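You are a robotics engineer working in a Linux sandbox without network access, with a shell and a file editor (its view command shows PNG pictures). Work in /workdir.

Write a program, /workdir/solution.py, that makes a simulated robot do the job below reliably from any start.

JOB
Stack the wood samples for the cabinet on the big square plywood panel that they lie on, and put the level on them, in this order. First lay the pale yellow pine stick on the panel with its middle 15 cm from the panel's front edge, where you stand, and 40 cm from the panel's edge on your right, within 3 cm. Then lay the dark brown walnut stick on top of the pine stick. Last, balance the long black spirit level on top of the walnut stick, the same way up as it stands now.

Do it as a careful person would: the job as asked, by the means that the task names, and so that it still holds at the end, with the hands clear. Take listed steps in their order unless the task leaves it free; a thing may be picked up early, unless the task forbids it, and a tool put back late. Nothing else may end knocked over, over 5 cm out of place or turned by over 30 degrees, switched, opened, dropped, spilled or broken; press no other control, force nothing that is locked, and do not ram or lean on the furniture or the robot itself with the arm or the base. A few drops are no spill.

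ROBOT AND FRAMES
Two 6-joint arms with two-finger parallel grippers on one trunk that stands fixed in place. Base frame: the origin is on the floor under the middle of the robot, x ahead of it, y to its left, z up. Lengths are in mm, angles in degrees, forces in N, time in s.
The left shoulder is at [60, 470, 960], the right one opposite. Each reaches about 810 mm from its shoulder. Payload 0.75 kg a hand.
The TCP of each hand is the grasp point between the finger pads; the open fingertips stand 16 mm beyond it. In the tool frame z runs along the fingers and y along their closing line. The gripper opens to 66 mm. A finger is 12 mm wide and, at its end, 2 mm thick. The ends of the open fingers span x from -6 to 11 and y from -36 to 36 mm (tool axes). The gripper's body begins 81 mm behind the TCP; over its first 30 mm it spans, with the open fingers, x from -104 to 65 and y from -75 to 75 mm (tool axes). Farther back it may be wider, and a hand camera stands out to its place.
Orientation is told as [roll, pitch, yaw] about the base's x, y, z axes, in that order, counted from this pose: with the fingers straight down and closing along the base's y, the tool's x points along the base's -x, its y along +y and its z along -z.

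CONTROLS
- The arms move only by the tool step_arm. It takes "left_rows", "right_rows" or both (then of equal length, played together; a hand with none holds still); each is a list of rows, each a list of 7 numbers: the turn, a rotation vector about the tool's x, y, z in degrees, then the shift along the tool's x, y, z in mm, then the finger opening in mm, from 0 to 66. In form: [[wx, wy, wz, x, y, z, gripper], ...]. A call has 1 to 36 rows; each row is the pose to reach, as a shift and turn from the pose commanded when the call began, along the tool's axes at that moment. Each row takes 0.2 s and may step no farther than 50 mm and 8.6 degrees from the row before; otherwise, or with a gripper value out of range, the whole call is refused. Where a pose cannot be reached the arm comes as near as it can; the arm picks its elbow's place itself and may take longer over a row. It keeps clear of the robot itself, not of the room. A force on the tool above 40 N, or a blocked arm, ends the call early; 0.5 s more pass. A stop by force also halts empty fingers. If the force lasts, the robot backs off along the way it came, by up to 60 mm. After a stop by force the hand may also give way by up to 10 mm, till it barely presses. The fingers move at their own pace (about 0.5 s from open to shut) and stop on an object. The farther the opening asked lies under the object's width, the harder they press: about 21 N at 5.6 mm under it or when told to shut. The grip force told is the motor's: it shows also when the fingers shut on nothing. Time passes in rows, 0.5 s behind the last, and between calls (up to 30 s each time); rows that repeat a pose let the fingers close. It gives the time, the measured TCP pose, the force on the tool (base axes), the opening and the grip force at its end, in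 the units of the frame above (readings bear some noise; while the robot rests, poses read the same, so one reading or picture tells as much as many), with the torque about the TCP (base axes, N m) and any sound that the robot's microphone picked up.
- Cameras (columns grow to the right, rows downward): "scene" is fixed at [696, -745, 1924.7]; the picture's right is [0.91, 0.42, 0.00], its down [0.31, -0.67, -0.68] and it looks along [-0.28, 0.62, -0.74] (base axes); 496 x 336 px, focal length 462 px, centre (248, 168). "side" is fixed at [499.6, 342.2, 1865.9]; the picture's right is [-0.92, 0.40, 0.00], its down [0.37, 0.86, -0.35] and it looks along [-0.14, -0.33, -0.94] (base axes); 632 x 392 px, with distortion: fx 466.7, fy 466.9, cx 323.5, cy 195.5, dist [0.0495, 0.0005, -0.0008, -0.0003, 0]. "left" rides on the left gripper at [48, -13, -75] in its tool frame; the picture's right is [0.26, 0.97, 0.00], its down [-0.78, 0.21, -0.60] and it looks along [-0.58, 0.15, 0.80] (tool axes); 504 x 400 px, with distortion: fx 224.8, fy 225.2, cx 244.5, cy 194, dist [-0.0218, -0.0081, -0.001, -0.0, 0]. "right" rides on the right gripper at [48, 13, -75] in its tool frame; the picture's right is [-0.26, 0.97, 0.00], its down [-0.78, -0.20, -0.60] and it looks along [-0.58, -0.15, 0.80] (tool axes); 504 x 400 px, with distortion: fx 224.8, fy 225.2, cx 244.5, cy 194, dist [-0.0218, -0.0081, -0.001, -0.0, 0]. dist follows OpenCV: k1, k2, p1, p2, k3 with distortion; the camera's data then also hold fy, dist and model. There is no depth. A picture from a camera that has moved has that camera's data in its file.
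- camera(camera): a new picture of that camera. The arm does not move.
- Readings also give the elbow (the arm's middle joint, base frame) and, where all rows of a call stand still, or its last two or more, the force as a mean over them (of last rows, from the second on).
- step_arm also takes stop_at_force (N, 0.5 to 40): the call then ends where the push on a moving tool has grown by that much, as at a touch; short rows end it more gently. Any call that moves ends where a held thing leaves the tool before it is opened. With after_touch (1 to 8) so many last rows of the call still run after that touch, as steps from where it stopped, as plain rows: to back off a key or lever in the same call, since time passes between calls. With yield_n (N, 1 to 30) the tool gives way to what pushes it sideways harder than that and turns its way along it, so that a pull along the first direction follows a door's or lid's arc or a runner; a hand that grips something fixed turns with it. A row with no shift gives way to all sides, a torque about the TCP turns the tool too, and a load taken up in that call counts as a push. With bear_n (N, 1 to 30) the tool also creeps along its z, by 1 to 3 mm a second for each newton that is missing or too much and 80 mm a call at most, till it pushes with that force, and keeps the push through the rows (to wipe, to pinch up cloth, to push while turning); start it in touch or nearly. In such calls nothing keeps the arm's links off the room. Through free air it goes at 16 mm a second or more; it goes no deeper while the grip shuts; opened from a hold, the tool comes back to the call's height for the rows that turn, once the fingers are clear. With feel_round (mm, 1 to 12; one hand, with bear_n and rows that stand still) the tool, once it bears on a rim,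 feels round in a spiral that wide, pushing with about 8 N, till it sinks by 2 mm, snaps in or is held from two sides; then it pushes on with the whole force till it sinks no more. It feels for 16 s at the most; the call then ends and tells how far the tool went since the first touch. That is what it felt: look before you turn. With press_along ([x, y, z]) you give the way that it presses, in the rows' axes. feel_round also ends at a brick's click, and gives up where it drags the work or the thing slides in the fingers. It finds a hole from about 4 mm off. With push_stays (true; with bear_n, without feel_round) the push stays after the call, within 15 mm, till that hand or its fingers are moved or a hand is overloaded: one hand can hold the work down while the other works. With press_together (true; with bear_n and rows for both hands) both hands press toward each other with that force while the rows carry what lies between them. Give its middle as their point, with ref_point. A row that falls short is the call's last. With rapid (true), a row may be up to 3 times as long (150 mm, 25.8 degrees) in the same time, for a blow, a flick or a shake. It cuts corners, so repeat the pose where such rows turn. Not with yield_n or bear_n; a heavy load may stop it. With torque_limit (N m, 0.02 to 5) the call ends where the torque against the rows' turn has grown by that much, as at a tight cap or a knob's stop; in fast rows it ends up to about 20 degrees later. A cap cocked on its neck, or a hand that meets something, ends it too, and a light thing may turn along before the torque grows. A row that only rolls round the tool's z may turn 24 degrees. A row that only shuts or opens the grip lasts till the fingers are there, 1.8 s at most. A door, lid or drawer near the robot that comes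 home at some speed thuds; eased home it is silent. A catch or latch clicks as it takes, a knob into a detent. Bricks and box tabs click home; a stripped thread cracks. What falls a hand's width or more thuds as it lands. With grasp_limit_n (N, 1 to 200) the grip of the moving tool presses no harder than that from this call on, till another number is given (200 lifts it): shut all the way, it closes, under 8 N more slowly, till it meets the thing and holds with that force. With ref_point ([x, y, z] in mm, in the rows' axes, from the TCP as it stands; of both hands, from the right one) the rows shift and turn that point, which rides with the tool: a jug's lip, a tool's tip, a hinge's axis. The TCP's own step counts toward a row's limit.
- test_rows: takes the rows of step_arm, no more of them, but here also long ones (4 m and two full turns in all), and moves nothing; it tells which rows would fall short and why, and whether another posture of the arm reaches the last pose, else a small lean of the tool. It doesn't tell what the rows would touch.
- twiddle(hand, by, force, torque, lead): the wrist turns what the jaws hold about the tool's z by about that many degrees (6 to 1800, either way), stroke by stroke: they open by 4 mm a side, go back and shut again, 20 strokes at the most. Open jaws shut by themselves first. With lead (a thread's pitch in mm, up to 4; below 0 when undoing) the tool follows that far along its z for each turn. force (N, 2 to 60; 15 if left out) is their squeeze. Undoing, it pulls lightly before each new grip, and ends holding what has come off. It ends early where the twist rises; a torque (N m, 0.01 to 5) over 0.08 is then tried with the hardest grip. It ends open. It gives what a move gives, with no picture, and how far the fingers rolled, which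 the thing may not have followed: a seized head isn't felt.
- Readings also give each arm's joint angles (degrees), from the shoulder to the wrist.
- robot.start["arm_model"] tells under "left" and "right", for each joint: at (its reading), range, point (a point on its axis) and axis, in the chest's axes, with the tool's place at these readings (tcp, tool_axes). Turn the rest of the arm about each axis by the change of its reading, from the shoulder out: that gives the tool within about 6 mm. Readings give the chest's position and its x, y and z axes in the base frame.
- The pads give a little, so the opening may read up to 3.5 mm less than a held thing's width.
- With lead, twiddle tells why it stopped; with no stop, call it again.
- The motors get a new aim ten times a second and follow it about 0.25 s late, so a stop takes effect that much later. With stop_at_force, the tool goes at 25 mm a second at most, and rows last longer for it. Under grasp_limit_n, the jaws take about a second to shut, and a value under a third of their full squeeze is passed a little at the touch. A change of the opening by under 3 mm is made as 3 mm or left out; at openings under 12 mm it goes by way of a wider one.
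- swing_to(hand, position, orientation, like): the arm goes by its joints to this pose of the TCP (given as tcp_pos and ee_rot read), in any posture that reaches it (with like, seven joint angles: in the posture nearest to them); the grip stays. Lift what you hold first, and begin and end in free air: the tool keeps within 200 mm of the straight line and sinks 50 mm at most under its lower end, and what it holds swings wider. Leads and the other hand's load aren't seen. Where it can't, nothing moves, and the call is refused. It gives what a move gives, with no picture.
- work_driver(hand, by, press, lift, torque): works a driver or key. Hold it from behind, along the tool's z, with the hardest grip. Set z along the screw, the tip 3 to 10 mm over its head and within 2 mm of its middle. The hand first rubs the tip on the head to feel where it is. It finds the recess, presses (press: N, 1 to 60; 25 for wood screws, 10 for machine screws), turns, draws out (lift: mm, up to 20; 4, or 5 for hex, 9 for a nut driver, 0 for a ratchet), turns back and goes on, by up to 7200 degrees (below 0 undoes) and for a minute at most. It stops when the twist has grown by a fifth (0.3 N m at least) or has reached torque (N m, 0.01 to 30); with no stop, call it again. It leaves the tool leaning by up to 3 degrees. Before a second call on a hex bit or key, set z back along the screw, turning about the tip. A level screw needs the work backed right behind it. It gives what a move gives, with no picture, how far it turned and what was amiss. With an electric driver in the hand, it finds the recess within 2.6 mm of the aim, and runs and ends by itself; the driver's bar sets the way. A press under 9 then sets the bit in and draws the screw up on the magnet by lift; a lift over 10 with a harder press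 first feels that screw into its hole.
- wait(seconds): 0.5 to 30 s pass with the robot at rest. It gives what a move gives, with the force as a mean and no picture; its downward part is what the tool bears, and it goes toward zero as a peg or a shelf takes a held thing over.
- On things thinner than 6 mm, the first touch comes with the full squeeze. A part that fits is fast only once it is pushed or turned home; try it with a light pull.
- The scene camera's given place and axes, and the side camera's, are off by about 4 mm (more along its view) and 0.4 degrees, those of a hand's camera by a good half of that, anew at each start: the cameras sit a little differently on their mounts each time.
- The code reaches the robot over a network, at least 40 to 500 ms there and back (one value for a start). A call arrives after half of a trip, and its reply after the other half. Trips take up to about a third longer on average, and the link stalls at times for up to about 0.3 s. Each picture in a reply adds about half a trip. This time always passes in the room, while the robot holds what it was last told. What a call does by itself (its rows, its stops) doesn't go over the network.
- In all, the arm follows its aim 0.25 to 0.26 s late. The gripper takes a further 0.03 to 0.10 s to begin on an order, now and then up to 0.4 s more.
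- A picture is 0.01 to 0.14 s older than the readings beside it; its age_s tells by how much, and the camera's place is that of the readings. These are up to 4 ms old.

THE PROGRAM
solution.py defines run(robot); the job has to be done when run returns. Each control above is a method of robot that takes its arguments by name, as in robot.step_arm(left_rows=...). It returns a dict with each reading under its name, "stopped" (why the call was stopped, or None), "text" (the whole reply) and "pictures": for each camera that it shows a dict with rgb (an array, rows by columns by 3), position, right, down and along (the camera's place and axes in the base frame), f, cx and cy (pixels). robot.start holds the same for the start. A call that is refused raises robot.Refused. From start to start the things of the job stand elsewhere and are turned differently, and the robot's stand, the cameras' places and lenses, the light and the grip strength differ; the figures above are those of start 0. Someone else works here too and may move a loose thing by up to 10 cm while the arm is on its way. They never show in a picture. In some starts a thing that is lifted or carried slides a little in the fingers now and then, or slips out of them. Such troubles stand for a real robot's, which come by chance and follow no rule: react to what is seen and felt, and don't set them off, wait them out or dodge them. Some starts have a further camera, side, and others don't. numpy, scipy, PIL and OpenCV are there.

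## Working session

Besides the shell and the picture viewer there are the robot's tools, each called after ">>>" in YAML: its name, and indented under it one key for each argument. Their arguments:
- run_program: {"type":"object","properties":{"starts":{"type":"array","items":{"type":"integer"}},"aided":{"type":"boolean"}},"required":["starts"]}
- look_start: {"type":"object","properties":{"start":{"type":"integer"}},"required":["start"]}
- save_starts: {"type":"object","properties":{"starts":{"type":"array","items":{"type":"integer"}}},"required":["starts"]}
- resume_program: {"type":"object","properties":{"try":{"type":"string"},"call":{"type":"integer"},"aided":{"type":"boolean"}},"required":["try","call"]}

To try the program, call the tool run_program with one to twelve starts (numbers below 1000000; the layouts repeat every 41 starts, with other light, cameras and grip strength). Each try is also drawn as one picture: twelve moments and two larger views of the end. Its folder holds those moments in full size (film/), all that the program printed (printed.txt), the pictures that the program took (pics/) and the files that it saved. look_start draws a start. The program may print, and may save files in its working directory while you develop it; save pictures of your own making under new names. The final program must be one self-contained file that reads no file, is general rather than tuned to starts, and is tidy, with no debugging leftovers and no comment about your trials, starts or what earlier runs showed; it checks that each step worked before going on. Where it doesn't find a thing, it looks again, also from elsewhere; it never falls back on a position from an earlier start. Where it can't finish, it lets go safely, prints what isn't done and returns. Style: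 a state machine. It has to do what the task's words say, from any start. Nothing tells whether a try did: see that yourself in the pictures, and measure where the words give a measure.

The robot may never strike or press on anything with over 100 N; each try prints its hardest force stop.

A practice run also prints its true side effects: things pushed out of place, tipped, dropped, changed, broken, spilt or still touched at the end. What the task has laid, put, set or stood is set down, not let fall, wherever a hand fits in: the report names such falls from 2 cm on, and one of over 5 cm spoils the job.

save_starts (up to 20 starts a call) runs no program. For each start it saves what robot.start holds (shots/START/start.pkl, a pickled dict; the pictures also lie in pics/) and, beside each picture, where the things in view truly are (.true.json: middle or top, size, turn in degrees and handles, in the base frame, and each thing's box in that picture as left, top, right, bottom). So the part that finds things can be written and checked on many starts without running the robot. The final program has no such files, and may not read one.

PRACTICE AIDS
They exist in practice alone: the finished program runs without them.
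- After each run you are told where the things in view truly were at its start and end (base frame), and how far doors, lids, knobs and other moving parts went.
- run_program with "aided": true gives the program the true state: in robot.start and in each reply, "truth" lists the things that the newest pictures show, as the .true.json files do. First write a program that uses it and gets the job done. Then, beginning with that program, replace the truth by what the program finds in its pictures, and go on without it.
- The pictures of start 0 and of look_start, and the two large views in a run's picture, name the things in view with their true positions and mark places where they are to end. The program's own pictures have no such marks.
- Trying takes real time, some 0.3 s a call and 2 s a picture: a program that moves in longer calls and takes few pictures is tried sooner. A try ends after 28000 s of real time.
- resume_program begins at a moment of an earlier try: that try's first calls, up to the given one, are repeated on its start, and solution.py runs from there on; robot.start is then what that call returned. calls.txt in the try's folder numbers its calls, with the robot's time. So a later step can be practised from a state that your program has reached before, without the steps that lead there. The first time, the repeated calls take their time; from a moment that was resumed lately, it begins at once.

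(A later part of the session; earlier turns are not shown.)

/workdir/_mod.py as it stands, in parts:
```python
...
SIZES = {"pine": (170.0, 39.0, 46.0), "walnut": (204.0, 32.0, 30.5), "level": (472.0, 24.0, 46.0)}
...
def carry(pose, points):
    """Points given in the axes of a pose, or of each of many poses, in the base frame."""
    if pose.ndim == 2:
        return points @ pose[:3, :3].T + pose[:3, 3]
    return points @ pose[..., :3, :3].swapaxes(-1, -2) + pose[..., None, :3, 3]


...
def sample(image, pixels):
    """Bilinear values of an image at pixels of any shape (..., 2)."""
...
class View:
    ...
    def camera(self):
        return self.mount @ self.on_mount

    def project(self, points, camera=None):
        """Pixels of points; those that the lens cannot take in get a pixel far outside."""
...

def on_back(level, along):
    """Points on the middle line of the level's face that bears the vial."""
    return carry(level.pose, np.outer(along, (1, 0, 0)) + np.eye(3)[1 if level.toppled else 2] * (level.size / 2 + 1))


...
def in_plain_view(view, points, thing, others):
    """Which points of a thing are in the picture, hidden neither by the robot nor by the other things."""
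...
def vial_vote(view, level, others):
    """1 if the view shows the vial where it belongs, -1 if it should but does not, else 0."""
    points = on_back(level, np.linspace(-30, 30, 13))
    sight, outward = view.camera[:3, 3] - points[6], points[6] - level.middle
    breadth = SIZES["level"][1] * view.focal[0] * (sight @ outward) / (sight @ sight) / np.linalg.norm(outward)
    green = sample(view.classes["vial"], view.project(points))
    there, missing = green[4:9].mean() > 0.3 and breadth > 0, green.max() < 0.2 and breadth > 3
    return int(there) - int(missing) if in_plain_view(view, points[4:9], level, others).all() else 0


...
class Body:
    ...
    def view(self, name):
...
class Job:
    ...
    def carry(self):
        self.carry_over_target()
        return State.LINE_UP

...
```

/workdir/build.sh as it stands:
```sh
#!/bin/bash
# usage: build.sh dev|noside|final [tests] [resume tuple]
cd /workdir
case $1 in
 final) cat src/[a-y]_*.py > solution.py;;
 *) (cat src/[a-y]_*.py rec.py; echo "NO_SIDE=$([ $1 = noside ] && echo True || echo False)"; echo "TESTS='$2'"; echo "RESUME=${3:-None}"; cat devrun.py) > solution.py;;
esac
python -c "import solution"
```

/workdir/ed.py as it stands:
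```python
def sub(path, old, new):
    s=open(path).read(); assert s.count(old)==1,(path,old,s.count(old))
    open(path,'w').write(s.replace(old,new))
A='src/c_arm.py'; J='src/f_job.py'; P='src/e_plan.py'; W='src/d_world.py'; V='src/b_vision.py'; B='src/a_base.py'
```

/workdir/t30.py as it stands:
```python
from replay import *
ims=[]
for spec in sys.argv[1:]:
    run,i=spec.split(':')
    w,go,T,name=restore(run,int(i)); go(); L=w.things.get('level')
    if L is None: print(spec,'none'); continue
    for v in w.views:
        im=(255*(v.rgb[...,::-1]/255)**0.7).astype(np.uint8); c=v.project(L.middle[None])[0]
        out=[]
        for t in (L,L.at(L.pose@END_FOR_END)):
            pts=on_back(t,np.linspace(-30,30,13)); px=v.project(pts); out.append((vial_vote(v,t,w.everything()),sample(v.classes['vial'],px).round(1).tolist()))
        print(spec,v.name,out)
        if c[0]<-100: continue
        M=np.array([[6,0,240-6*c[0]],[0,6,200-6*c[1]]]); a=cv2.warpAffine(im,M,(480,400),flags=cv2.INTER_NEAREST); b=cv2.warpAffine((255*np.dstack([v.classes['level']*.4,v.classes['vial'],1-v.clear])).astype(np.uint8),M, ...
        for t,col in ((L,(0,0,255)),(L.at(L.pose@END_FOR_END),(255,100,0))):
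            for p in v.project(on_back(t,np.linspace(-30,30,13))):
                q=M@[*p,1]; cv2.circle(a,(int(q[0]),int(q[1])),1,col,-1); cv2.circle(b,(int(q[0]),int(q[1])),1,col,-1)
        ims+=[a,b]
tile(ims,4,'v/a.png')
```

```bash
cd /workdir && cat src/f_job.py; cat devrun.py; cat rec.py; cat replay.py
```

```text
# ---------------------------------------------------------------- the job

MAX_MOVES, MAX_UPSETS, MAX_NEW_GRIPS = 30, 15, 3
LOOK_HEIGHT = 80.0  # of the tool over its grasp, for the first look
HOVER_GAP = 16.0  # between a held thing and its place, while it is lined up
PRESSING = 8.5  # upward force on the tool that friction in the joints does not account for
LOOKOUTS = (("right", 260, 450, 25), ("left", 300, 400, 35), ("right", 350, 300, 50), ("right", 230, 520, -15),
            ("left", 260, 470, 0))  # hand, x, y outward, heading inward
STEPS = ("the pine stick does not lie at its place on the panel", "the walnut stick does not lie on the pine stick",
         "the level does not rest on the walnut stick")


class State(Enum):
    SURVEY = auto()
    SEARCH = auto()
    PLAN = auto()
    APPROACH = auto()
    GRASP = auto()
    STAND_UP = auto()
    DRAG = auto()
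    LIFT = auto()
    CARRY = auto()
    LINE_UP = auto()
    SET_DOWN = auto()
    RELEASE = auto()
    RECOVER = auto()
    INSPECT = auto()
    GIVE_UP = auto()
    END = auto()


class Job:
    """The state machine.  Each state has a method of its name, which returns the next state."""

    def __init__(self, robot):
        self.body = Body(robot)
        self.world = World(self.body)
        self.planner = Planner(self.world)
        self.move = None
        self.origin = None  # where a lifted thing can be put back
        self.moves = self.upsets = self.searches = self.new_grips = 0
        self.trouble = "the things did not stay where they were put"

    def run(self):
        state = State.SURVEY
        while state is not State.END:
            state = self.step(state)

    def step(self, state):
        try:
            return getattr(self, state.name.lower())()
        except Upset as upset:
            self.trouble = str(upset)
            self.upsets += 1
            return State.RECOVER if self.upsets <= MAX_UPSETS + 3 else State.GIVE_UP

    # Helpers

    @property
    def arm(self):
        return self.move.arm

    @property
    def clear_height(self):
        """A height of the tool at which the fingers pass over everything."""
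        return max([PANEL_TOP + TALL_OBSTACLE] + [thing.top for thing in self.world.things.values()]) + 60

    def park(self, arm):
        if self.body.miss(arm, arm.parked) > 40:
            self.body.rise(arm, self.clear_height)
            self.body.move(arm, arm.parked, 40, 8)

    def lookout(self):
        """An arm and a pose from which its camera sees the panel, or a long face of the toppled level."""
        if self.world.vial_hidden:
            level, distance = self.world.things["level"], (130, 70)[self.searches % 2]
            facing = [level.pose @ make_pose((0, -side * distance, 0), tool_axes(90 * side)) for side in (1, -1)]
            ways = itertools.product(self.body.arms.values(), [at_height(pose, PANEL_TOP + 170) for pose in facing])
            return max(ways, key=lambda way: way[0].slack(way[1]))
        hand, x, y, heading = LOOKOUTS[self.searches % len(LOOKOUTS)]
        arm = self.body.arms[hand]
        return arm, make_pose((x, y * arm.outward, PANEL_TOP + 290), tool_axes(-heading * arm.outward, 12))

    def look(self, fixed=True):
        moved = self.world.look(self.arm, self.move.thing, fixed)
        if moved:
            raise Upset(f"the {moved[0]} was not where it had been")

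    def check_grip(self):
        if not self.arm.grips(self.move.thing):
            raise Upset(f"the {self.move.thing.name} is not in the fingers")

    def target(self):
        """Where the held thing is to lie, going by where its support has last been seen."""
        move = self.move
        if not move.support:
            return move.target
        support = self.world.things[move.support]
        yaw = yaw_of(move.target) + wrap(yaw_of(support.pose) - yaw_of(move.target), 180)
        return flat_pose(*support.middle[:2], support.top + move.thing.size[2] / 2, yaw)

    def hoist(self, shortfall=0.0):
        """Rise till all of the held thing is at its travelling height, however it sits in the fingers."""
        thing = self.move.thing
        lacking = self.move.travel_z - thing.size[2] / 2 - thing.bottom
        if lacking > shortfall:
            self.body.rise(self.arm, self.arm.tool[2, 3] + lacking)
            self.check_grip()

    def carry_over_target(self):
        """Carry the held thing a stretch at a time, and see after each whether it has slid."""
        arm, height = self.arm, self.move.travel_z
        path = arm.between(arm.tool, at_height(self.target(), height) @ inverse(arm.in_tool), 20, 3) @ arm.in_tool
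        for stretch in split(path, 5):
            self.hoist(8.0)
            self.body.move(arm, at_height(stretch[-1], height) @ inverse(arm.in_tool), 20, 3)
            self.check_grip()
            self.world.watch(arm)

    def tool_over_target(self, gap):
        return raised(self.target() @ inverse(self.arm.in_tool), gap)

    def off_target(self):
        """The held thing's shift and turn from its target, in the target's axes."""
        return change_between(np.eye(4), inverse(self.target()) @ self.move.thing.pose)

    def misfit(self):
        """How badly the held thing is lined up over its target; under 1 is good."""
        along, across, gap, *angles = self.off_target()
        allowed = 3.0 if self.move.support else 6.0
        return max(abs(across) / allowed, abs(along) / 8, gap / (HOVER_GAP + 10), np.linalg.norm(angles) / allowed)

    # States

    def survey(self):
        self.move = None
        for arm in self.body.arms.values():
            self.park(arm)
        self.world.survey()
        return State.PLAN

    def search(self):
        """Look with a hand camera, from another place each time."""
        if self.searches >= 2 * len(LOOKOUTS):
            return State.GIVE_UP
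        arm, lookout = self.lookout()
        self.searches += 1
        arm.opening = FULL_OPENING
        self.body.move(arm, lookout, 40, 8)
        self.world.survey(arm)
        self.park(arm)
        return State.PLAN

    def plan(self):
        if not self.world.complete:
            self.trouble = "not all of the things and the panel's corner could be found"
            return State.SEARCH
        if layers_done(self.world.things, self.world.goal) == len(ORDER):
            return State.END
        if self.moves >= MAX_MOVES or self.upsets >= MAX_UPSETS:
            return State.GIVE_UP
        moves = self.planner.plan()
        if not moves:
            self.trouble = "no way was found to bring the things to the stack"
            return State.SEARCH
        self.move = moves[0]
        self.origin = None if self.move.dragged else self.move.thing.pose
        self.moves += 1
        self.searches = 0
        self.world.things[self.move.thing.name] = self.move.thing
        return State.APPROACH

    def approach(self):
        move, arm, thing = self.move, self.arm, self.move.thing
        arm.opening = move.opening
        high = move.grasp(thing.pose, LOOK_HEIGHT)
        self.body.move(arm, at_height(high, max(self.clear_height, high[2, 3]) + 15), 40, 8)
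        self.body.move(arm, high)
        self.look()
        hover = move.grasp(thing.pose, hover_height(thing))
        self.body.move(arm, hover, 15)
        self.body.settle(arm, hover, 4.0)
        self.look(fixed=False)
        self.body.settle(arm, move.grasp(thing.pose, hover_height(thing)), 4.0)
        return State.GRASP

    def grasp(self):
        move, arm, thing = self.move, self.arm, self.move.thing
        grasp = move.grasp(thing.pose)
        self.body.move(arm, move.grasp(thing.pose, 12), 10)
        self.body.move(arm, grasp, 5)
        self.body.settle(arm, grasp)
        if self.body.miss(arm, grasp) > 10:
            raise Upset(f"the fingers did not get round the {thing.name}")
        self.body.grip(arm, 0.0)
        self.check_grip()
        if move.vial_side:
            return State.STAND_UP
        arm.take_up(thing)
        return State.DRAG if move.dragged else State.LIFT

    def stand_up(self):
        """Roll the toppled level past its balance point, just over the panel; let go, it settles on its foot."""
        move, arm, thing = self.move, self.arm, self.move.thing
        poses = thing.pose @ rolling_up(thing, move.vial_side, 4)
        arm.held, arm.in_tool = thing, inverse(move.grasp(np.eye(4)))
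        self.body.rise(arm, arm.tool[2, 3] + HOVER_GAP, 5.0)
        for pose in poses[1:]:
            self.body.move(arm, raised(move.grasp(pose), HOVER_GAP), 5, 3)
            self.check_grip()
        self.body.settle(arm, raised(move.grasp(poses[-1]), HOVER_GAP), 5.0)
        return State.SET_DOWN

    def drag(self):
        """Slide the thing over the panel, easing it up a little so as not to press on it."""
        arm = self.arm
        height = arm.tool[2, 3] + 3
        for stretch in split(arm.between(arm.tool, self.move.target @ self.move.hold, 10, 2), 4):
            self.body.move(arm, at_height(stretch[-1], height), 10, 2)
            self.check_grip()
            if arm.lift_force > PRESSING:
                height = max(height, arm.tool[2, 3] + 5)
        self.body.settle(arm, at_height(stretch[-1], height), 8.0, 2)
        return State.SET_DOWN

    def lift(self):
        thing = self.move.thing
        self.hoist()
        self.look()
        over_top = inverse(self.arm.in_tool)[2, 3] - thing.size[2] / 2
        if over_top > 6 and self.new_grips < MAX_NEW_GRIPS:
            self.new_grips += 1
            raise Upset(f"the {thing.name} slid down to the fingertips")
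        return State.CARRY

    def carry(self):
        self.carry_over_target()
        return State.LINE_UP

    def line_up(self):
        for _ in range(4):
            self.look()
            if self.misfit() < 1:
                return State.SET_DOWN
            for _ in range(6):
                if self.misfit() > 0.7:
                    gap = np.clip(self.off_target()[2], 9.0, HOVER_GAP)
                    self.body.move(self.arm, self.tool_over_target(gap), 10, 3)
            self.check_grip()
        if self.misfit() > 2.5:
            raise Upset(f"the {self.move.thing.name} could not be lined up with its place")
        return State.SET_DOWN

    def set_down(self):
        """Lower the thing in short steps till the arm no longer follows them.

        Friction alone can stall the arm for a while, so a long stall is needed where neither the
        force nor the height tells of a touch.
        """
        arm, lag = self.arm, 0.0
        for _ in range(60):
            gap, height = self.move.thing.middle[2] - self.target()[2, 3], arm.tool[2, 3]
            if lag >= (2.5 if gap < 12 and arm.lift_force > PRESSING else 14 if gap < 5 else 45):
                return State.RELEASE
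            if gap < -16:
                break
            over = self.tool_over_target(gap) if gap > 7 else arm.tool
            self.body.play(arm, [make_pose(over[:3, 3] - 4 * UP, arm.tool[:3, :3])], rests=2)
            self.check_grip()
            sunk = height - arm.tool[2, 3]
            lag = 0.0 if sunk > 2.5 else lag + 4 - max(sunk, 0)
        raise Upset(f"the {self.move.thing.name} did not come to rest on its place")

    def release(self):
        move, arm, thing = self.move, self.arm, self.move.thing
        arm.held = None
        thing.pose = flat_pose(*thing.middle[:2], self.target()[2, 3], yaw_of(thing.pose))
        self.body.grip(arm, move.release_opening)
        if move.vial_side:
            self.body.move(arm, arm.tool @ make_pose(-45 * UP), 6)
        self.body.rise(arm, arm.tool[2, 3] + hover_height(thing), 8.0)
        return State.INSPECT if move.vial_side else State.SURVEY

    def recover(self):
        """Put a thing that is still held back where it was, else right where it is, and look again."""
        if not self.move:
            return State.SURVEY
        move, arm, thing = self.move, self.arm, self.move.thing
        self.planner.shun(move)
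        if not (arm.held and arm.grips(thing)):
            arm.held = None
            self.body.grip(arm, move.opening)
            return State.INSPECT
        origin, self.origin, move.support = self.origin, None, None
        if origin is None:
            move.target = flat_pose(*thing.middle[:2], PANEL_TOP + thing.size[2] / 2, yaw_of(thing.pose))
            return State.SET_DOWN
        move.target = origin
        if np.linalg.norm(self.off_target()[:2]) > 20 or abs(self.off_target()[5]) > 6:
            self.carry_over_target()
        self.body.move(arm, self.tool_over_target(HOVER_GAP + 8), 10, 3)
        return State.LINE_UP

    def inspect(self):
        """Find the thing of the last move anew, with the hand's camera above where it has been."""
        arm, thing = self.arm, self.move.thing
        over = flat_pose(*thing.middle, yaw_of(thing.pose)) @ self.move.hold
        self.body.rise(arm, self.clear_height)
        self.body.move(arm, at_height(over, self.clear_height + 30), 40, 8)
        self.world.things.pop(thing.name, None)
        self.world.survey(arm)
        return State.SURVEY

    def give_up(self):
        for arm in self.body.arms.values():
            with contextlib.suppress(Upset):
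                if arm.held:
                    self.body.grip(arm, self.move.opening)
                self.park(arm)
        done = layers_done(self.world.things, self.world.goal) if self.world.corner_seen else 0
        print(f"Not done: {'; '.join(STEPS[done:])}. The last trouble was that {self.trouble}.")
        return State.END


def run(robot):
    Job(robot).run()


def _describe(m):
    return '%s %s %s s%d p%d r%d o%d/%d (%d,%d,%d)->(%d,%d,%d) z%d c%.1f'%(m.thing.name,m.arm.hand[0].upper(),'RIGHT%+d'%m.vial_side if m.vial_side else 'drag' if m.dragged else 'lift',m.hold[0,3],round(np.degrees(np.arccos(-m.hold[2,2]))),round(turn_of(m.lean[:3,:3])[0]),m.opening,m.release_opening,*m.thing.middle[:2],yaw_of(m.thing.pose),*m.target[:2,3],yaw_of(m.target),max(0,m.travel_z-m.thing.middle[2]),m.cost)
def _things(w):
    return ' '.join('%s(%.0f,%.0f,%.0f|%.1f)'%(n[0],*t.middle,yaw_of(t.pose)) for n,t in w.things.items())
def _truth(robot):
    if not robot.truth: return ''
    return ' TRUTH '+' '.join('%s(%.0f,%.0f,%.0f|%.1f t%.1f)'%(x['name'].split()[-1][0] if 'level' in x['name'] else x['name'][0],*x['centre'],x['yaw']+(90 if 'pine' in x['name'] else 0),x.get('tilt',0)) for x in robot.truth if any(k in x['name'] for k in ('pine','walnut','level')))
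def run(robot):
    import time, traceback
    robot=Recorder(robot); note=robot.note
    now=robot.start
    global RESUME
    if isinstance(RESUME,list): RESUME=min(RESUME,key=lambda r: abs(r[2]-now['time_s']))
    if RESUME: robot.start=_pickle.load(open(f'/workdir/runs/{RESUME[0]}/log.pkl','rb'))[0][2]; robot.log[0]=('start',{},robot.start)
    if NO_SIDE: robot.start=dict(robot.start); robot.start['pictures']={k:v for k,v in robot.start['pictures'].items() if k!='side'}
    job=Job(robot); w=job.world; snaps=[]
    note('cameras',job.body.fixed_cameras)
    if RESUME:
        S=_pickle.load(open(f'/workdir/runs/{RESUME[0]}/snaps.pkl','rb'))[RESUME[1]][4]
        w.things={nm:Thing(nm,sz.copy(),p.copy()) for nm,(sz,p) in S['things'].items()}
        w.panel=Thing('panel',np.zeros(3),S['panel'].copy()); w.corner_seen=S['corner_seen']; w.mounts=dict(S['mounts'])
        for h,d in S['arms'].items():
            for kk in ('error','doubt','checked_at','opening'): setattr(job.body.arms[h],kk,d[kk])
            job.body.arms[h].read(now)
    rng=np.random.default_rng(int(abs(robot.start['left_tcp_pos'][0]*10+robot.start['pictures']['scene']['position'][0]*100)))
    if 'topple' in TESTS:
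        lift=job.lift; did=[]
        def lift2():
            arm,thing=job.arm,job.move.thing
            if thing.name!='level' or did or thing.toppled: return lift()
            did.append(1); p=raised(thing.pose,6); it=inverse(arm.in_tool)
            opts=[p@make_pose(np.zeros(3),turn([s*42,0,0])) for s in rng.permutation([1,-1])]
            opts=[o for o in opts if arm.slack(o@it)>0] or [max(opts,key=lambda o:arm.slack(o@it))]
            note('TEST topple'); job.body.move(arm,opts[0]@it,10,4); job.body.settle(arm,opts[0]@it); arm.held=None
            job.body.grip(arm,66); job.body.move(arm,opts[0]@raised(it,60),15); job.body.rise(arm,1050); job.body.grip(arm,0)
            raise Upset('test: toppled')
        job.lift=lift2
    if 'shift' in TESTS:
        app=job.approach; did2=[]
        def app2():
            if len(did2)<3 and rng.random()<0.5:
                t=job.move.thing; d=rng.uniform(15,100); a=rng.uniform(0,6.28); did2.append(1)
                t.pose=nudged(t.pose,np.array([d*np.cos(a),d*np.sin(a),0,0,0,rng.uniform(-15,15)])); note('TEST shift',t.name,round(d))
            return app()
        job.approach=app2
    def wrap_method(obj,name,after):
        f=getattr(obj,name)
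        def g(*a,**k):
            t0=time.process_time(); n0=len(robot.log)
            if name in ('look','survey'): snaps.append((name,n0,[getattr(x,'hand',getattr(x,'name',x)) for x in a],k,_snapshot(w)))
            r=f(*a,**k); after(r,time.process_time()-t0,*a); return r
        setattr(obj,name,g)
    def after_look(r,dt,arm,*a):
        note(f' LOOK[{len(snaps)-1}] {dt:.1f}s',r,'err',arm.error,'sd',np.sqrt(arm.doubt.diagonal()),_things(w),_truth(robot))
        if arm.held: note('      off',job.off_target(),'in hand',change_between(job.move.hold,inverse(arm.in_tool)))
    wrap_method(w,'look',after_look)
    wrap_method(w,'watch',lambda r,dt,arm: note(f' WATCH {dt:.1f}s off',job.off_target(),'in hand',change_between(job.move.hold,inverse(arm.in_tool)),_truth(robot)))
    wrap_method(w,'survey',lambda r,dt,*a: note(f' SURVEY[{len(snaps)-1}] {dt:.1f}s corner',w.corner_seen,'goal',w.goal[:2],_things(w),_truth(robot)))
    wrap_method(job.planner,'plan',lambda r,dt: note(f' PLAN {dt:.1f}s\n    '+'\n    '.join(_describe(m) for m in r or [])))
    step=job.step
    def traced(state):
        n=job.upsets; extra=''
        if job.move and job.arm.held: extra=job.off_target()
        note(state.name,extra); r=step(state)
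        if job.upsets>n: note('UPSET',job.trouble)
        return r
    job.step=traced
    try: job.run()
    except Exception: note('CRASH',traceback.format_exc()); print('CRASH')
    finally:
        note('END moves',job.moves,'upsets',job.upsets); robot.save(); _pickle.dump(snaps,open('snaps.pkl','wb'))
def _snapshot(w):
    return dict(things={n:(t.size.copy(),t.pose.copy()) for n,t in w.things.items()},panel=None if w.panel is None else w.panel.pose.copy(),corner_seen=w.corner_seen,mounts=dict(w.mounts),
        arms={h:{k:(v.name if isinstance(v,Thing) else v) for k,v in vars(a).items()} for h,a in w.body.arms.items()})


import pickle as _pickle
np.set_printoptions(precision=1, suppress=True, linewidth=220, floatmode='fixed')
class Recorder:
    def __init__(s, robot):
        s.r = robot; s.start = robot.start; s.Refused = robot.Refused; s.log = [('start', {}, robot.start)]; s.f = open('trace.txt', 'w'); s.truth = None; s.known = {}
    def note(s, *a):
        print(*a, file=s.f, flush=True)
    def __getattr__(s, name):
        def call(**k):
            r = getattr(s.r, name)(**k); s.log.append((name, k, r))
            if 'truth' in r:
                s.known.update({t['name']: t for t in r['truth']}); s.truth = list(s.known.values())
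            if name == 'step_arm':
                h = 'left' if 'left_rows' in k else 'right'; rows = k[h + '_rows']
                s.note(f"   #{len(s.log)-1} t{r['time_s']:.0f} {h[0]} n{len(rows)} g{rows[-1][6]:.0f}", r[h + '_tcp_pos'], r[h + '_ee_rot'], 'F', r[h + '_ft_force'], 'w', r[h + '_width'], r[h + '_grasp_force'], r['stopped'] or '', [v for kk, v in r.items() if 'reach' in kk] or '', [v for kk, v in r.items() if 'sound' in kk or 'hear' in kk] or '')
            return r
        return call
    def save(s):
        _pickle.dump(s.log, open('log.pkl', 'wb'))
import sys,pickle
from dev import *
np.set_printoptions(precision=1,suppress=True,linewidth=200)
class Replayer:
    def __init__(s,log,n,cams=None):
        s.start=dict(log[0][2]); s.log=log; s.n=n
        if cams: s.start['pictures']={k:v for k,v in s.start['pictures'].items() if k in cams or k in HANDS}
    def camera(s,camera):
        for name,k,r in s.log[s.n:]:
            if name!='camera': break
            if k['camera']==camera: s.last=r; return r
        raise KeyError(camera)
_cache={}
def loaded(run):
    if run not in _cache:
        _cache.clear(); _cache[run]=(pickle.load(open(f'runs/{run}/log.pkl','rb')),pickle.load(open(f'runs/{run}/snaps.pkl','rb')))
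    return _cache[run]
def true_things(log,n):
    known={}
    for i,(name,k,r) in enumerate(log):
        if i>=n and name!='camera': break
        if 'truth' in r: known.update({t['name']:t for t in r['truth']})
    return truth_things(known) if known else None
def restore(run,i):
    log,snaps=loaded(run); name,n,a,k,S=snaps[i]
    cams=eval(open(f'runs/{run}/trace.txt').readline()[8:])
    b=Body(Replayer(log,n,cams)); w=World(b)
    w.things={nm:Thing(nm,sz.copy(),p.copy()) for nm,(sz,p) in S['things'].items()}
    w.panel=None if S['panel'] is None else Thing('panel',np.zeros(3),S['panel'].copy()); w.corner_seen=S['corner_seen']; w.mounts=dict(S['mounts'])
    for h,d in S['arms'].items():
        for kk,v in d.items(): setattr(b.arms[h],kk,w.things.get(v) if kk=='held' else v)
    w.views=[]; take=w.take
    def take2(names):
        v=take(names); w.views=v; w.clears=[x.clear.copy() for x in v]; w.cls=[{k:c.copy() for k,c in x.classes.items()} for x in v]; return v
    w.take=take2
    a=[b.arms.get(x,w.things.get(x)) if isinstance(x,str) else x for x in a]
    def go():
        r=getattr(w,name)(*a,**k)
        for v,c,cl in zip(w.views,w.clears,w.cls): v.clear=c; v.classes=cl
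        return r
    return w,go,true_things(log,n),name
def crop(view,im,things,scale,pad=30):
    if view.name in HANDS: return cv2.resize(im,None,fx=1.25/scale,fy=1.25/scale,interpolation=cv2.INTER_AREA)
    px=np.vstack([view.project(t.corners()) for t in things if t.name!='panel']); px=px[px[:,0]>-1e3]
    if not len(px): return im
    lo=np.maximum((px.min(0)-pad)*scale,0).astype(int); hi=((px.max(0)+pad)*scale).astype(int)
    im=im[lo[1]:hi[1],lo[0]:hi[0]]
    f=min(1,630/max(im.shape[1],1),500/max(im.shape[0],1))
    return cv2.resize(im,None,fx=f,fy=f,interpolation=cv2.INTER_AREA) if im.size else np.zeros((5,5,3),np.uint8)
def show(run,idx,use_truth=False,cls=True):
    ims=[];n=0
    for i in idx:
        w,go,T,name=restore(run,i); r=go()
        if use_truth: w.things={k:v for k,v in T.items() if k!='panel'}
        print(i,name,r,{n:(t.middle,round(float(yaw_of(t.pose)),1)) for n,t in w.things.items()})
        for nme,t in w.things.items():
            print('   ',nme,[(v.name,agreement(v,t,w.everything()).round().tolist(),vacated(v,t,w.everything())) for v in w.views])
        th=w.everything(); ref=list(w.things.values()) or list(T.values())
        for c in ((False,True) if cls else (False,)):
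            row=[crop(v,draw(v,th,3,c),ref,3) for v in w.views]; ims+=row+[np.zeros((5,5,3),np.uint8)]*(3-len(row))
    tile(ims,3,'v/a.png')
if __name__=='__main__':
    show(sys.argv[1],[int(x) for x in sys.argv[2].split(',')],'truth' in sys.argv,'nocls' not in sys.argv)
```

```bash
cd /workdir && cp -r src src_bak024 && python - <<'E'
from ed import *
sub(V,'''def on_back(level, along):
    """Points on the middle line of the level's face that bears the vial."""
    return carry(level.pose, np.outer(along, (1, 0, 0)) + np.eye(3)[1 if level.toppled else 2] * (level.size / 2 + 1))
''','''def on_back(level, along, across=0.0):
    """Points along the level's face that bears the vial, so far off its middle line."""
    sideways, outward = np.eye(3)[[2, 1] if level.toppled else [1, 2]]
    return carry(level.pose, np.outer(along, (1, 0, 0)) + across * sideways + outward * (level.size / 2 + 1))
''')
sub(V,'''    points = on_back(level, np.linspace(-30, 30, 13))
    sight, outward = view.camera[:3, 3] - points[6], points[6] - level.middle
    breadth = SIZES["level"][1] * view.focal[0] * (sight @ outward) / (sight @ sight) / np.linalg.norm(outward)
    green = sample(view.classes["vial"], view.project(points))
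    there, missing = green[4:9].mean() > 0.3 and breadth > 0, green.max() < 0.2 and breadth > 3
    return int(there) - int(missing) if in_plain_view(view, points[4:9], level, others).all() else 0
''','''    band = np.array([on_back(level, np.linspace(-30, 30, 13), across) for across in np.linspace(-12, 12, 9)])
    sight, outward = view.camera[:3, 3] - band[4, 6], band[4, 6] - level.middle
    breadth = SIZES["level"][1] * view.focal[0] * (sight @ outward) / (sight @ sight) / np.linalg.norm(outward)
    green = sample(view.classes["vial"], view.project(band))
    there, missing = green[2:7, 4:9].mean(1).max() > 0.3 and breadth > 0, green.max() < 0.2 and breadth > 3
    return int(there) - int(missing) if in_plain_view(view, band[4, 4:9], level, others).all() else 0
''')
E
./build.sh final; export OMP_NUM_THREADS=1; python t30.py 021_start82:2 022_start83:2 023_start84:1 024_start86:2 | cut -c1-220; cat t27.py; cat t29.py
```

```text
021_start82:2 scene [(0, [0.0, 0.0, 0.0, 0.0, 0.0, 0.0, 0.0, 0.0, 0.0, 0.0, 0.0, 0.0, 0.0]), (0, [0.0, 0.0, 0.0, 0.0, 0.0, 0.0, 0.0, 0.0, 0.0, 0.0, 0.0, 0.0, 0.0])]
021_start82:2 left [(0, [0.0, 0.0, 0.0, 0.0, 0.0, 0.0, 0.0, 0.0, 0.0, 0.0, 0.0, 0.0, 0.0]), (0, [0.0, 0.0, 0.0, 0.0, 0.0, 0.0, 0.0, 0.0, 0.0, 0.0, 0.0, 0.0, 0.0])]
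022_start83:2 scene [(0, [0.0, 0.0, 0.0, 0.0, 0.0, 0.0, 0.0, 0.0, 0.0, 0.0, 0.0, 0.0, 0.0]), (0, [0.0, 0.0, 0.0, 0.0, 0.0, 0.0, 0.0, 0.0, 0.0, 0.0, 0.0, 0.0, 0.0])]
022_start83:2 right [(1, [0.0, 0.0, 0.0, 0.20000000298023224, 0.20000000298023224, 0.20000000298023224, 0.10000000149011612, 0.10000000149011612, 0.0, 0.0, 0.0, 0.0, 0.0]), (0, [0.0, 0.0, 0.0, 0.0, 0.0, 0.0, 0.0, 0.0, 0.
023_start84:1 scene [(0, [0.0, 0.0, 0.0, 0.0, 0.0, 0.0, 0.0, 0.0, 0.0, 0.0, 0.0, 0.0, 0.0]), (0, [0.0, 0.0, 0.0, 0.0, 0.0, 0.0, 0.0, 0.0, 0.0, 0.0, 0.0, 0.0, 0.0])]
023_start84:1 right [(1, [0.0, 0.0, 0.0, 0.5, 0.8999999761581421, 0.6000000238418579, 0.800000011920929, 0.6000000238418579, 0.699999988079071, 0.4000000059604645, 0.0, 0.0, 0.0]), (0, [0.0, 0.0, 0.0, 0.0, 0.0, 0.0, 0.0,
024_start86:2 scene [(0, [0.0, 0.0, 0.0, 0.0, 0.0, 0.0, 0.0, 0.0, 0.0, 0.0, 0.0, 0.0, 0.0]), (0, [0.0, 0.0, 0.0, 0.0, 0.0, 0.0, 0.0, 0.0, 0.0, 0.0, 0.0, 0.0, 0.0])]
024_start86:2 left [(1, [0.0, 0.0, 0.10000000149011612, 1.0, 1.0, 1.0, 1.0, 1.0, 1.0, 1.0, 0.0, 0.0, 0.0]), (0, [0.0, 0.0, 0.0, 0.0, 0.0, 0.0, 0.0, 0.0, 0.0, 0.0, 0.0, 0.0, 0.0])]
"""survey of a snapshot with the level forgotten, then plan"""
from replay import *
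from t8 import describe,picture
import time
ims=[]
for spec in sys.argv[1:]:
    run,i=spec.split(':')
    w,go,T,name=restore(run,int(i)); w.things.pop('level',None)
    t0=time.time(); go()
    print(spec,'%.1fs'%(time.time()-t0),{n:(t.middle,float(t.size[1]),round(float(yaw_of(t.pose)),1)) for n,t in w.things.items()},T['level'].middle,yaw_of(T['level'].pose),'hidden',w.vial_hidden)
    if len(w.things)==3:
        P=Planner(w); t0=time.time(); moves=P.plan(); print('   %.1fs'%(time.time()-t0),[describe(m) for m in moves or []])
        ims.append(cv2.resize(picture(w,moves,0),None,fx=2,fy=2,interpolation=0))
if ims: tile(ims,2,'v/a.png')
from replay import *
from t8 import describe,picture
run,i=sys.argv[1].split(':')
w,go,T,name=restore(run,int(i)); go(); L=w.things['level']
w2,go,T,name=restore(run,int(i)+1); w2.things['level']=L; go(); w=w2
P=Planner(w); sh=P.shifting; n=[0]
def shifting(things,name,onward,site):
    r=sh(things,name,onward,site); n[0]+=1
    if n[0]==1:
        sp=P.holds_of(L).spots[:,0]; m=onward<1.9
        print(m.sum(),[(int(p[0,3]),int(p[1,3]),int(round(yaw_of(p)))) for p in sp[m]][:60])
    if n[0]<6: print(things['level'].middle,[describe(m) for m in r])
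    return r
P.shifting=shifting
moves=P.plan(); print([describe(m) for m in moves or []])
```

```bash
cd /workdir && export OMP_NUM_THREADS=1; python t30.py 021_start82:2 >/dev/null; grep -n "SURVEY\[\|PLAN\|RIGHT\|drag\|lift" runs/021_start82/trace.txt | cut -c1-250 | head -40
```

```text
3: SURVEY[0] 4.6s corner True goal [401.8  75.0] w(401,73,993|-20.0) p(401,73,955|-19.6)  TRUTH p(404,65,955|-19.0 t0.0) w(403,66,993|160.0 t0.0) l(541,280,944|-79.0 t90.0)
4:PLAN 
7: SURVEY[1] 5.7s corner True goal [401.8  74.9] w(401,73,993|-20.0) p(402,73,955|-19.6) l(539,288,944|101.2)  TRUTH p(404,65,955|-19.0 t0.0) w(403,66,993|160.0 t0.0) l(541,280,944|-79.0 t90.0)
9:PLAN 
12: SURVEY[2] 0.5s corner True goal [401.8  75.0] w(401,73,993|-20.0) p(402,73,955|-19.5) l(539,288,944|-78.8)  TRUTH p(404,65,955|-19.0 t0.0) w(403,66,993|160.0 t0.0) l(541,280,944|-79.0 t90.0)
14:PLAN 
15: PLAN 1.3s
16:    level L RIGHT+1 s-36 p12 r-18 o66/66 (539,287,-78)->(508,281,-78) z0 c1.7
60: SURVEY[5] 8.9s corner True goal [401.7  74.9] w(401,73,993|-19.9) p(401,73,955|-19.8)  TRUTH p(404,65,955|-19.0 t0.0) w(403,66,993|160.0 t0.0) l(500,254,955|-79.0 t180.0)
63: SURVEY[6] 4.7s corner True goal [401.8  74.9] w(402,72,993|-20.0) p(401,73,955|-19.6)  TRUTH p(404,65,955|-19.0 t0.0) w(403,66,993|160.0 t0.0) l(500,254,955|-79.0 t180.0)
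64:PLAN 
67: SURVEY[7] 12.6s corner True goal [401.8  74.9] w(401,72,993|-20.0) p(401,73,955|-19.6) l(485,270,944|101.2)  TRUTH p(404,65,955|-19.0 t0.0) w(403,66,993|160.0 t0.0) l(500,254,955|-79.0 t180.0)
69:PLAN 
72: SURVEY[8] 0.7s corner True goal [401.8  74.9] w(402,72,993|-20.0) p(394,75,955|-18.6) l(488,259,944|-78.7)  TRUTH p(404,65,955|-19.0 t0.0) w(403,66,993|160.0 t0.0) l(500,254,955|-79.0 t180.0)
74:PLAN 
75: PLAN 1.2s
76:    level L RIGHT+1 s0 p12 r-18 o66/66 (487,258,-78)->(457,252,-78) z0 c1.2
98: SURVEY[11] 11.0s corner True goal [401.7  74.9] w(400,73,993|-19.7) p(401,73,955|-19.6)  TRUTH p(404,65,955|-19.0 t0.0) w(403,66,993|160.0 t0.0) l(487,252,955|-81.0 t180.0)
101: SURVEY[12] 5.0s corner True goal [401.8  74.9] w(402,72,993|-20.1) p(401,73,955|-19.6)  TRUTH p(404,65,955|-19.0 t0.0) w(403,66,993|160.0 t0.0) l(487,252,955|-81.0 t180.0)
102:PLAN 
105: SURVEY[13] 5.0s corner True goal [401.8  74.9] w(402,72,993|-20.1) p(401,73,955|-19.6) l(474,258,944|98.7)  TRUTH p(404,65,955|-19.0 t0.0) w(403,66,993|160.0 t0.0) l(487,252,955|-81.0 t180.0)
107:PLAN 
110: SURVEY[14] 0.6s corner True goal [401.6  75.0] w(403,72,993|-20.1) p(401,73,955|-19.6) l(474,257,944|-81.4)  TRUTH p(404,65,955|-19.0 t0.0) w(403,66,993|160.0 t0.0) l(487,252,955|-81.0 t180.0)
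112:PLAN 
113: PLAN 2.0s
117: SURVEY[15] 11.8s corner True goal [401.6  74.9] w(403,72,993|-20.1) p(403,72,955|-19.5) l(474,258,944|-81.3)  TRUTH p(404,65,955|-19.0 t0.0) w(403,66,993|160.0 t0.0) l(487,252,955|-81.0 t180.0)
119:PLAN 
122: SURVEY[16] 9.2s corner True goal [401.7  75.0] w(402,72,993|-20.1) p(403,73,955|-19.7) l(474,256,944|-81.3)  TRUTH p(404,65,955|-19.0 t0.0) w(403,66,993|160.0 t0.0) l(487,252,955|-81.0 t180.0)
124:PLAN 
125: PLAN 2.4s
129: SURVEY[17] 0.6s corner True goal [401.4  75.0] w(402,72,993|-20.1) p(402,72,955|-19.6) l(474,256,944|-81.5)  TRUTH p(404,65,955|-19.0 t0.0) w(403,66,993|160.0 t0.0) l(487,252,955|-81.0 t180.0)
131:PLAN 
132: PLAN 2.5s
136: SURVEY[18] 0.7s corner True goal [401.5  75.0] w(402,72,993|-20.1) p(402,72,955|-19.5) l(474,258,944|-81.3)  TRUTH p(404,65,955|-19.0 t0.0) w(403,66,993|160.0 t0.0) l(487,252,955|-81.0 t180.0)
138:PLAN 
141: SURVEY[19] 0.5s corner True goal [401.5  75.0] w(402,72,993|-20.1) p(403,73,955|-19.0) l(473,258,944|-81.3)  TRUTH p(404,65,955|-19.0 t0.0) w(403,66,993|160.0 t0.0) l(487,252,955|-81.0 t180.0)
143:PLAN 
144: PLAN 2.0s
148: SURVEY[20] 13.4s corner True goal [401.6  74.9] w(402,72,993|-20.2) p(402,73,955|-19.4) l(474,258,944|-81.3)  TRUTH p(404,65,955|-19.0 t0.0) w(403,66,993|160.0 t0.0) l(487,252,955|-81.0 t180.0)
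150:PLAN 
```

View /workdir/v/a.png

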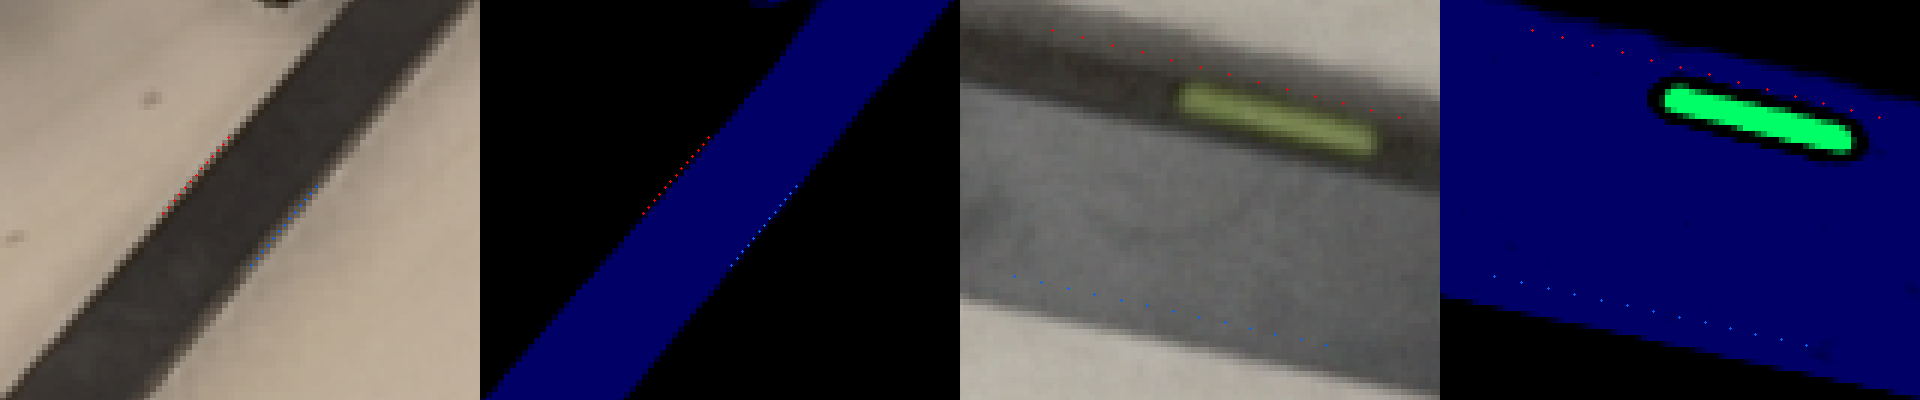

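```bash
cd /workdir && export OMP_NUM_THREADS=1; python - <<'E'
from ed import *
sub(V,'''    green = sample(view.classes["vial"], view.project(band))
    there, missing = green[2:7, 4:9].mean(1).max() > 0.3 and breadth > 0, green.max() < 0.2 and breadth > 3
''','''    green = sample(view.classes["vial"], view.project(band)).max(0)
    there, missing = green[4:9].mean() > 0.3 and breadth > 0, green.max() < 0.2 and breadth > 3
''')
E
./build.sh final;  python t30.py 021_start82:2 022_start83:2 023_start84:1 024_start86:2 | cut -c1-40; python t27.py 018_start66:6 018_start66:7 020_start83:19 021_start82:1 021_start82:2 021_start82:7 021_start82:8| cut -c1-420
```

```text
021_start82:2 scene [(0, [0.0, 0.0, 0.0,
021_start82:2 left [(1, [0.0, 0.0, 0.0, 
022_start83:2 scene [(0, [0.0, 0.0, 0.0,
022_start83:2 right [(1, [0.0, 0.0, 0.0,
023_start84:1 scene [(0, [0.0, 0.0, 0.0,
023_start84:1 right [(1, [0.0, 0.0, 0.0,
024_start86:2 scene [(0, [0.0, 0.0, 0.0,
024_start86:2 left [(1, [0.0, 0.0, 0.100
018_start66:6 2.7s {'walnut': (array([405.8, -78.8, 993.2]), 32.0, 31.3), 'pine': (array([406.4, -80.5, 954.9]), 39.0, 31.0), 'level': (array([ 581.4, -202.3,  955. ]), 24.0, 67.7)} [ 570. -198.  944.] 67.0 hidden False
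   1.3s ['l R lift s-18 p24 r0 o54/54 ->(405,-78,31) z118 c1.5']
018_start66:7 0.3s {'walnut': (array([405.8, -78.7, 993.2]), 32.0, 31.3), 'pine': (array([406.4, -80.4, 954.9]), 39.0, 30.9)} [ 570. -198.  944.] 67.0 hidden False
020_start83:19 6.9s {'walnut': (array([401.8, -28. , 993.4]), 32.0, 87.1), 'pine': (array([404.9, -30.5, 955.1]), 39.0, -91.5), 'level': (array([ 497.8, -113.5,  944. ]), 46.0, 99.3)} [ 500. -116.  944.] 99.0 hidden True
   1.5s ['l R drag s-206 p0 r0 o66/66 ->(500,-350,14) z0 c1.2', 'l R RIGHT+1 s0 p0 r-18 o66/66 ->(507,-379,15) z0 c1.0']
021_start82:1 6.0s {'walnut': (array([400.9,  72.6, 993.2]), 32.0, -20.0), 'pine': (array([401.5,  72.9, 955. ]), 39.0, -19.6), 'level': (array([539.1, 288.1, 944. ]), 46.0, 101.2)} [541. 280. 944.] -79.0 hidden True
   1.4s ['l L lift s0 p0 r0 o66/66 ->(430,650,45) z117 c1.6', 'l L RIGHT+1 s0 p12 r-18 o66/66 ->(451,628,44) z0 c1.1']
021_start82:2 6.3s {'walnut': (array([400.7,  72.7, 993.2]), 32.0, -20.0), 'pine': (array([401.6,  72.8, 955. ]), 39.0, -19.5), 'level': (array([539.1, 287.7, 944. ]), 46.0, 101.2)} [541. 280. 944.] -79.0 hidden False
   1.5s ['l L drag s-206 p0 r0 o66/66 ->(500,350,-14) z0 c1.1', 'l L RIGHT-1 s0 p0 r18 o66/66 ->(507,379,-14) z0 c1.0']
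021_start82:7 12.3s {'walnut': (array([401.5,  72.3, 993.1]), 32.0, -20.0), 'pine': (array([401.4,  72.9, 955. ]), 39.0, -19.6), 'level': (array([485.3, 270.2, 944. ]), 46.0, 101.2)} [500. 254. 955.] -79.0 hidden True
   1.4s ['l L drag s0 p0 r0 o66/66 ->(430,350,-14) z0 c1.1', 'l L RIGHT-1 s0 p0 r18 o66/66 ->(437,379,-14) z0 c1.0']
021_start82:8 5.6s {'walnut': (array([402.4,  72. , 993.1]), 32.0, -20.0), 'pine': (array([396.9,  74.3, 955. ]), 39.0, -18.7), 'level': (array([488. , 258.2, 944. ]), 46.0, -78.7)} [500. 254. 955.] -79.0 hidden False
   0.9s ['l L RIGHT+1 s0 p12 r-18 o66/66 ->(457,252,-78) z0 c1.3']
```

```bash
cd /workdir && export OMP_NUM_THREADS=1; grep -n "SURVEY\[\|LOOK\[\|UPSET\|INSPECT\|SEARCH" runs/018_start66/trace.txt | cut -c1-200 | head -24; cat src_bak024/[a-y]_*.py > solution.py; python t27.py 018_start66:6 | cut -c1-420; ./build.sh final
```

```text
3: SURVEY[0] 3.1s corner True goal [404.3 -83.4] w(406,-79,993|31.3) p(406,-80,955|31.0) l(564,-208,944|-103.6)  TRUTH p(407,-78,955|31.0 t0.0) w(406,-77,993|31.0 t0.0) l(563,-207,944|76.0 t90.0)
10: LOOK[1] 0.3s [] err [-1.1 -4.3  4.5 -3.0  0.2 -1.2] sd [0.9 0.8 1.6 0.3 0.2 0.2] w(405,-79,993|31.3) p(406,-80,955|31.1) l(564,-208,944|76.4)  TRUTH p(407,-78,955|31.0 t0.0) w(406,-77,993|31.0 t0.
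13: LOOK[2] 0.2s [] err [-1.6 -4.8  6.2 -3.3 -0.1 -0.9] sd [1.6 0.5 0.8 0.1 0.3 0.3] w(406,-79,993|31.4) p(406,-80,955|31.1) l(564,-208,944|76.1)  TRUTH p(407,-78,955|31.0 t0.0) w(406,-77,993|31.0 t0.
39: SURVEY[3] 3.9s corner True goal [404.3 -83.4] w(406,-79,993|31.3) p(406,-80,955|31.0) l(569,-203,944|-107.0)  TRUTH p(407,-78,955|31.0 t0.0) w(406,-77,993|31.0 t0.0) l(567,-203,944|73.0 t90.0)
46: LOOK[4] 0.5s [] err [-0.8 -3.7  6.1 -3.2  0.1 -1.1] sd [0.9 0.6 1.0 0.2 0.1 0.2] w(406,-79,993|31.3) p(406,-80,955|31.0) l(569,-203,944|73.0)  TRUTH p(407,-78,955|31.0 t0.0) w(406,-77,993|31.0 t0.
50: LOOK[5] 0.3s [] err [-1.4 -4.7  6.0 -3.4 -0.0 -0.8] sd [1.6 0.7 0.8 0.2 0.3 0.3] w(406,-79,993|31.3) p(407,-80,955|31.0) l(569,-203,944|72.7)  TRUTH p(407,-78,955|31.0 t0.0) w(406,-77,993|31.0 t0.
76: SURVEY[6] 10.4s corner True goal [404.3 -83.3] w(406,-79,993|31.3) p(406,-80,955|31.0) l(581,-202,955|67.7)  TRUTH p(407,-78,955|31.0 t0.0) w(406,-77,993|31.0 t0.0) l(570,-198,944|67.0 t90.0)
84: LOOK[7] 0.4s [] err [-3.7 -7.6  5.7 -3.1 -0.5 -0.9] sd [1.7 2.3 3.0 0.8 0.6 0.3] w(406,-79,993|31.3) p(407,-80,955|30.9) l(581,-202,955|67.7)  TRUTH p(407,-78,955|31.0 t0.0) w(406,-77,993|31.0 t0.
86: LOOK[8] 0.2s [] err [-3.1 -7.9  5.1 -3.1 -0.5 -0.8] sd [2.0 2.7 3.1 0.8 0.6 0.4] w(406,-79,993|31.3) p(406,-80,955|30.8) l(581,-202,955|67.6)  TRUTH p(407,-78,955|31.0 t0.0) w(406,-77,993|31.0 t0.
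91:UPSET the right arm stopped: stopped in row 2 (right hand): the force on the tool passed its limit at 40 N (the readings are from after the stop); the commanded pose is now the measured one
98: SURVEY[9] 6.7s corner True goal [404.2 -83.3] w(406,-79,993|31.3) p(406,-80,955|31.0) l(583,-201,955|67.7)  TRUTH p(407,-78,955|31.0 t0.0) w(406,-77,993|31.0 t0.0) l(572,-197,944|67.0 t90.0)
106: LOOK[10] 0.3s [] err [-4.3 -8.5  4.2 -3.2 -0.5 -0.5] sd [1.4 1.9 2.8 0.8 0.6 0.3] w(406,-79,993|31.3) p(407,-80,955|30.9) l(583,-201,955|67.7)  TRUTH p(407,-78,955|31.0 t0.0) w(406,-77,993|31.0 t
108: LOOK[11] 0.2s [] err [-4.3 -8.9  4.1 -3.2 -0.4 -0.4] sd [1.6 2.1 2.9 0.8 0.6 0.3] w(406,-79,993|31.3) p(407,-80,955|30.9) l(582,-201,955|67.6)  TRUTH p(407,-78,955|31.0 t0.0) w(406,-77,993|31.0 t
115:UPSET the right arm stopped: stopped in row 3 (right hand): the force on the tool passed its limit at 40 N (the readings are from after the stop); the commanded pose is now the measured one
122: SURVEY[12] 12.0s corner True goal [404.3 -83.3] w(406,-79,993|31.3) p(406,-80,955|31.0) l(584,-200,955|67.7)  TRUTH p(407,-78,955|31.0 t0.0) w(406,-77,993|31.0 t0.0) l(573,-196,944|67.0 t90.0)
130: LOOK[13] 0.5s [] err [-3.6 -7.9  4.8 -2.9 -0.4 -1.0] sd [1.4 1.8 3.0 0.8 0.6 0.3] w(406,-79,993|31.3) p(406,-81,955|30.9) l(584,-200,955|67.8)  TRUTH p(407,-78,955|31.0 t0.0) w(406,-77,993|31.0 t
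133: LOOK[14] 0.3s [] err [-2.8 -8.3  4.3 -2.9 -0.5 -0.9] sd [1.8 2.3 3.0 0.9 0.6 0.4] w(406,-79,993|31.3) p(406,-80,955|30.9) l(583,-200,955|67.6)  TRUTH p(407,-78,955|31.0 t0.0) w(406,-77,993|31.0 t
141:UPSET the fingers did not get round the level
149: SURVEY[15] 7.8s corner True goal [404.3 -83.2] w(406,-79,993|31.3) p(406,-80,955|31.0) l(584,-200,955|67.7)  TRUTH p(407,-78,955|31.0 t0.0) w(406,-77,993|31.0 t0.0) l(573,-195,944|67.0 t90.0)
157: LOOK[16] 0.5s [] err [-3.8 -7.8  4.1 -2.8 -0.3 -0.8] sd [1.7 2.8 3.4 0.8 0.6 0.2] w(406,-79,993|31.3) p(406,-81,955|31.0) l(584,-200,955|67.7)  TRUTH p(407,-78,955|31.0 t0.0) w(406,-77,993|31.0 t
161: LOOK[17] 0.2s [] err [-3.0 -8.3  3.8 -2.8 -0.3 -0.8] sd [2.1 3.2 3.4 0.9 0.7 0.4] w(406,-79,993|31.3) p(406,-80,955|31.0) l(583,-199,955|67.5)  TRUTH p(407,-78,955|31.0 t0.0) w(406,-77,993|31.0 t
167:UPSET the right arm stopped: stopped in row 4 (right hand): the force on the tool passed its limit at 40 N (the readings are from after the stop); the commanded pose is now the measured one
174: SURVEY[18] 9.4s corner True goal [404.3 -83.3] w(406,-79,993|31.3) p(406,-80,955|31.0) l(585,-199,955|67.7)  TRUTH p(407,-78,955|31.0 t0.0) w(406,-77,993|31.0 t0.0) l(574,-195,944|67.0 t90.0)
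182: LOOK[19] 0.5s [] err [-4.5 -8.7  3.1 -2.8 -0.2 -0.4] sd [1.5 2.1 3.2 0.9 0.6 0.2] w(406,-79,993|31.3) p(406,-80,955|30.9) l(585,-199,955|67.6)  TRUTH p(407,-78,955|31.0 t0.0) w(406,-77,993|31.0 t
018_start66:6 2.6s {'walnut': (array([405.8, -78.8, 993.2]), 32.0, 31.3), 'pine': (array([406.4, -80.5, 954.9]), 39.0, 31.0), 'level': (array([ 581.4, -202.3,  955. ]), 24.0, 67.7)} [ 570. -198.  944.] 67.0 hidden False
   1.2s ['l R lift s-18 p24 r0 o54/54 ->(405,-78,31) z118 c1.5']
```

```bash
cd /workdir && ./build.sh noside shift && cat summ.py
```

```text
import sys,glob,re
for d in sorted(glob.glob(f'runs/{sys.argv[1]}*')):
    L=open(d+'/trace.txt').read().split('\n'); print('==',d,L[0])
    for i,l in enumerate(L):
        if l.startswith(' PLAN'): print(l,L[i+1])
        elif l.startswith(('UPSET','END','CRASH','SEARCH','GIVE')): print(f'{i}:',l)
        elif l.startswith('RELEASE') and 'r' in sys.argv: print('      ',l)
```

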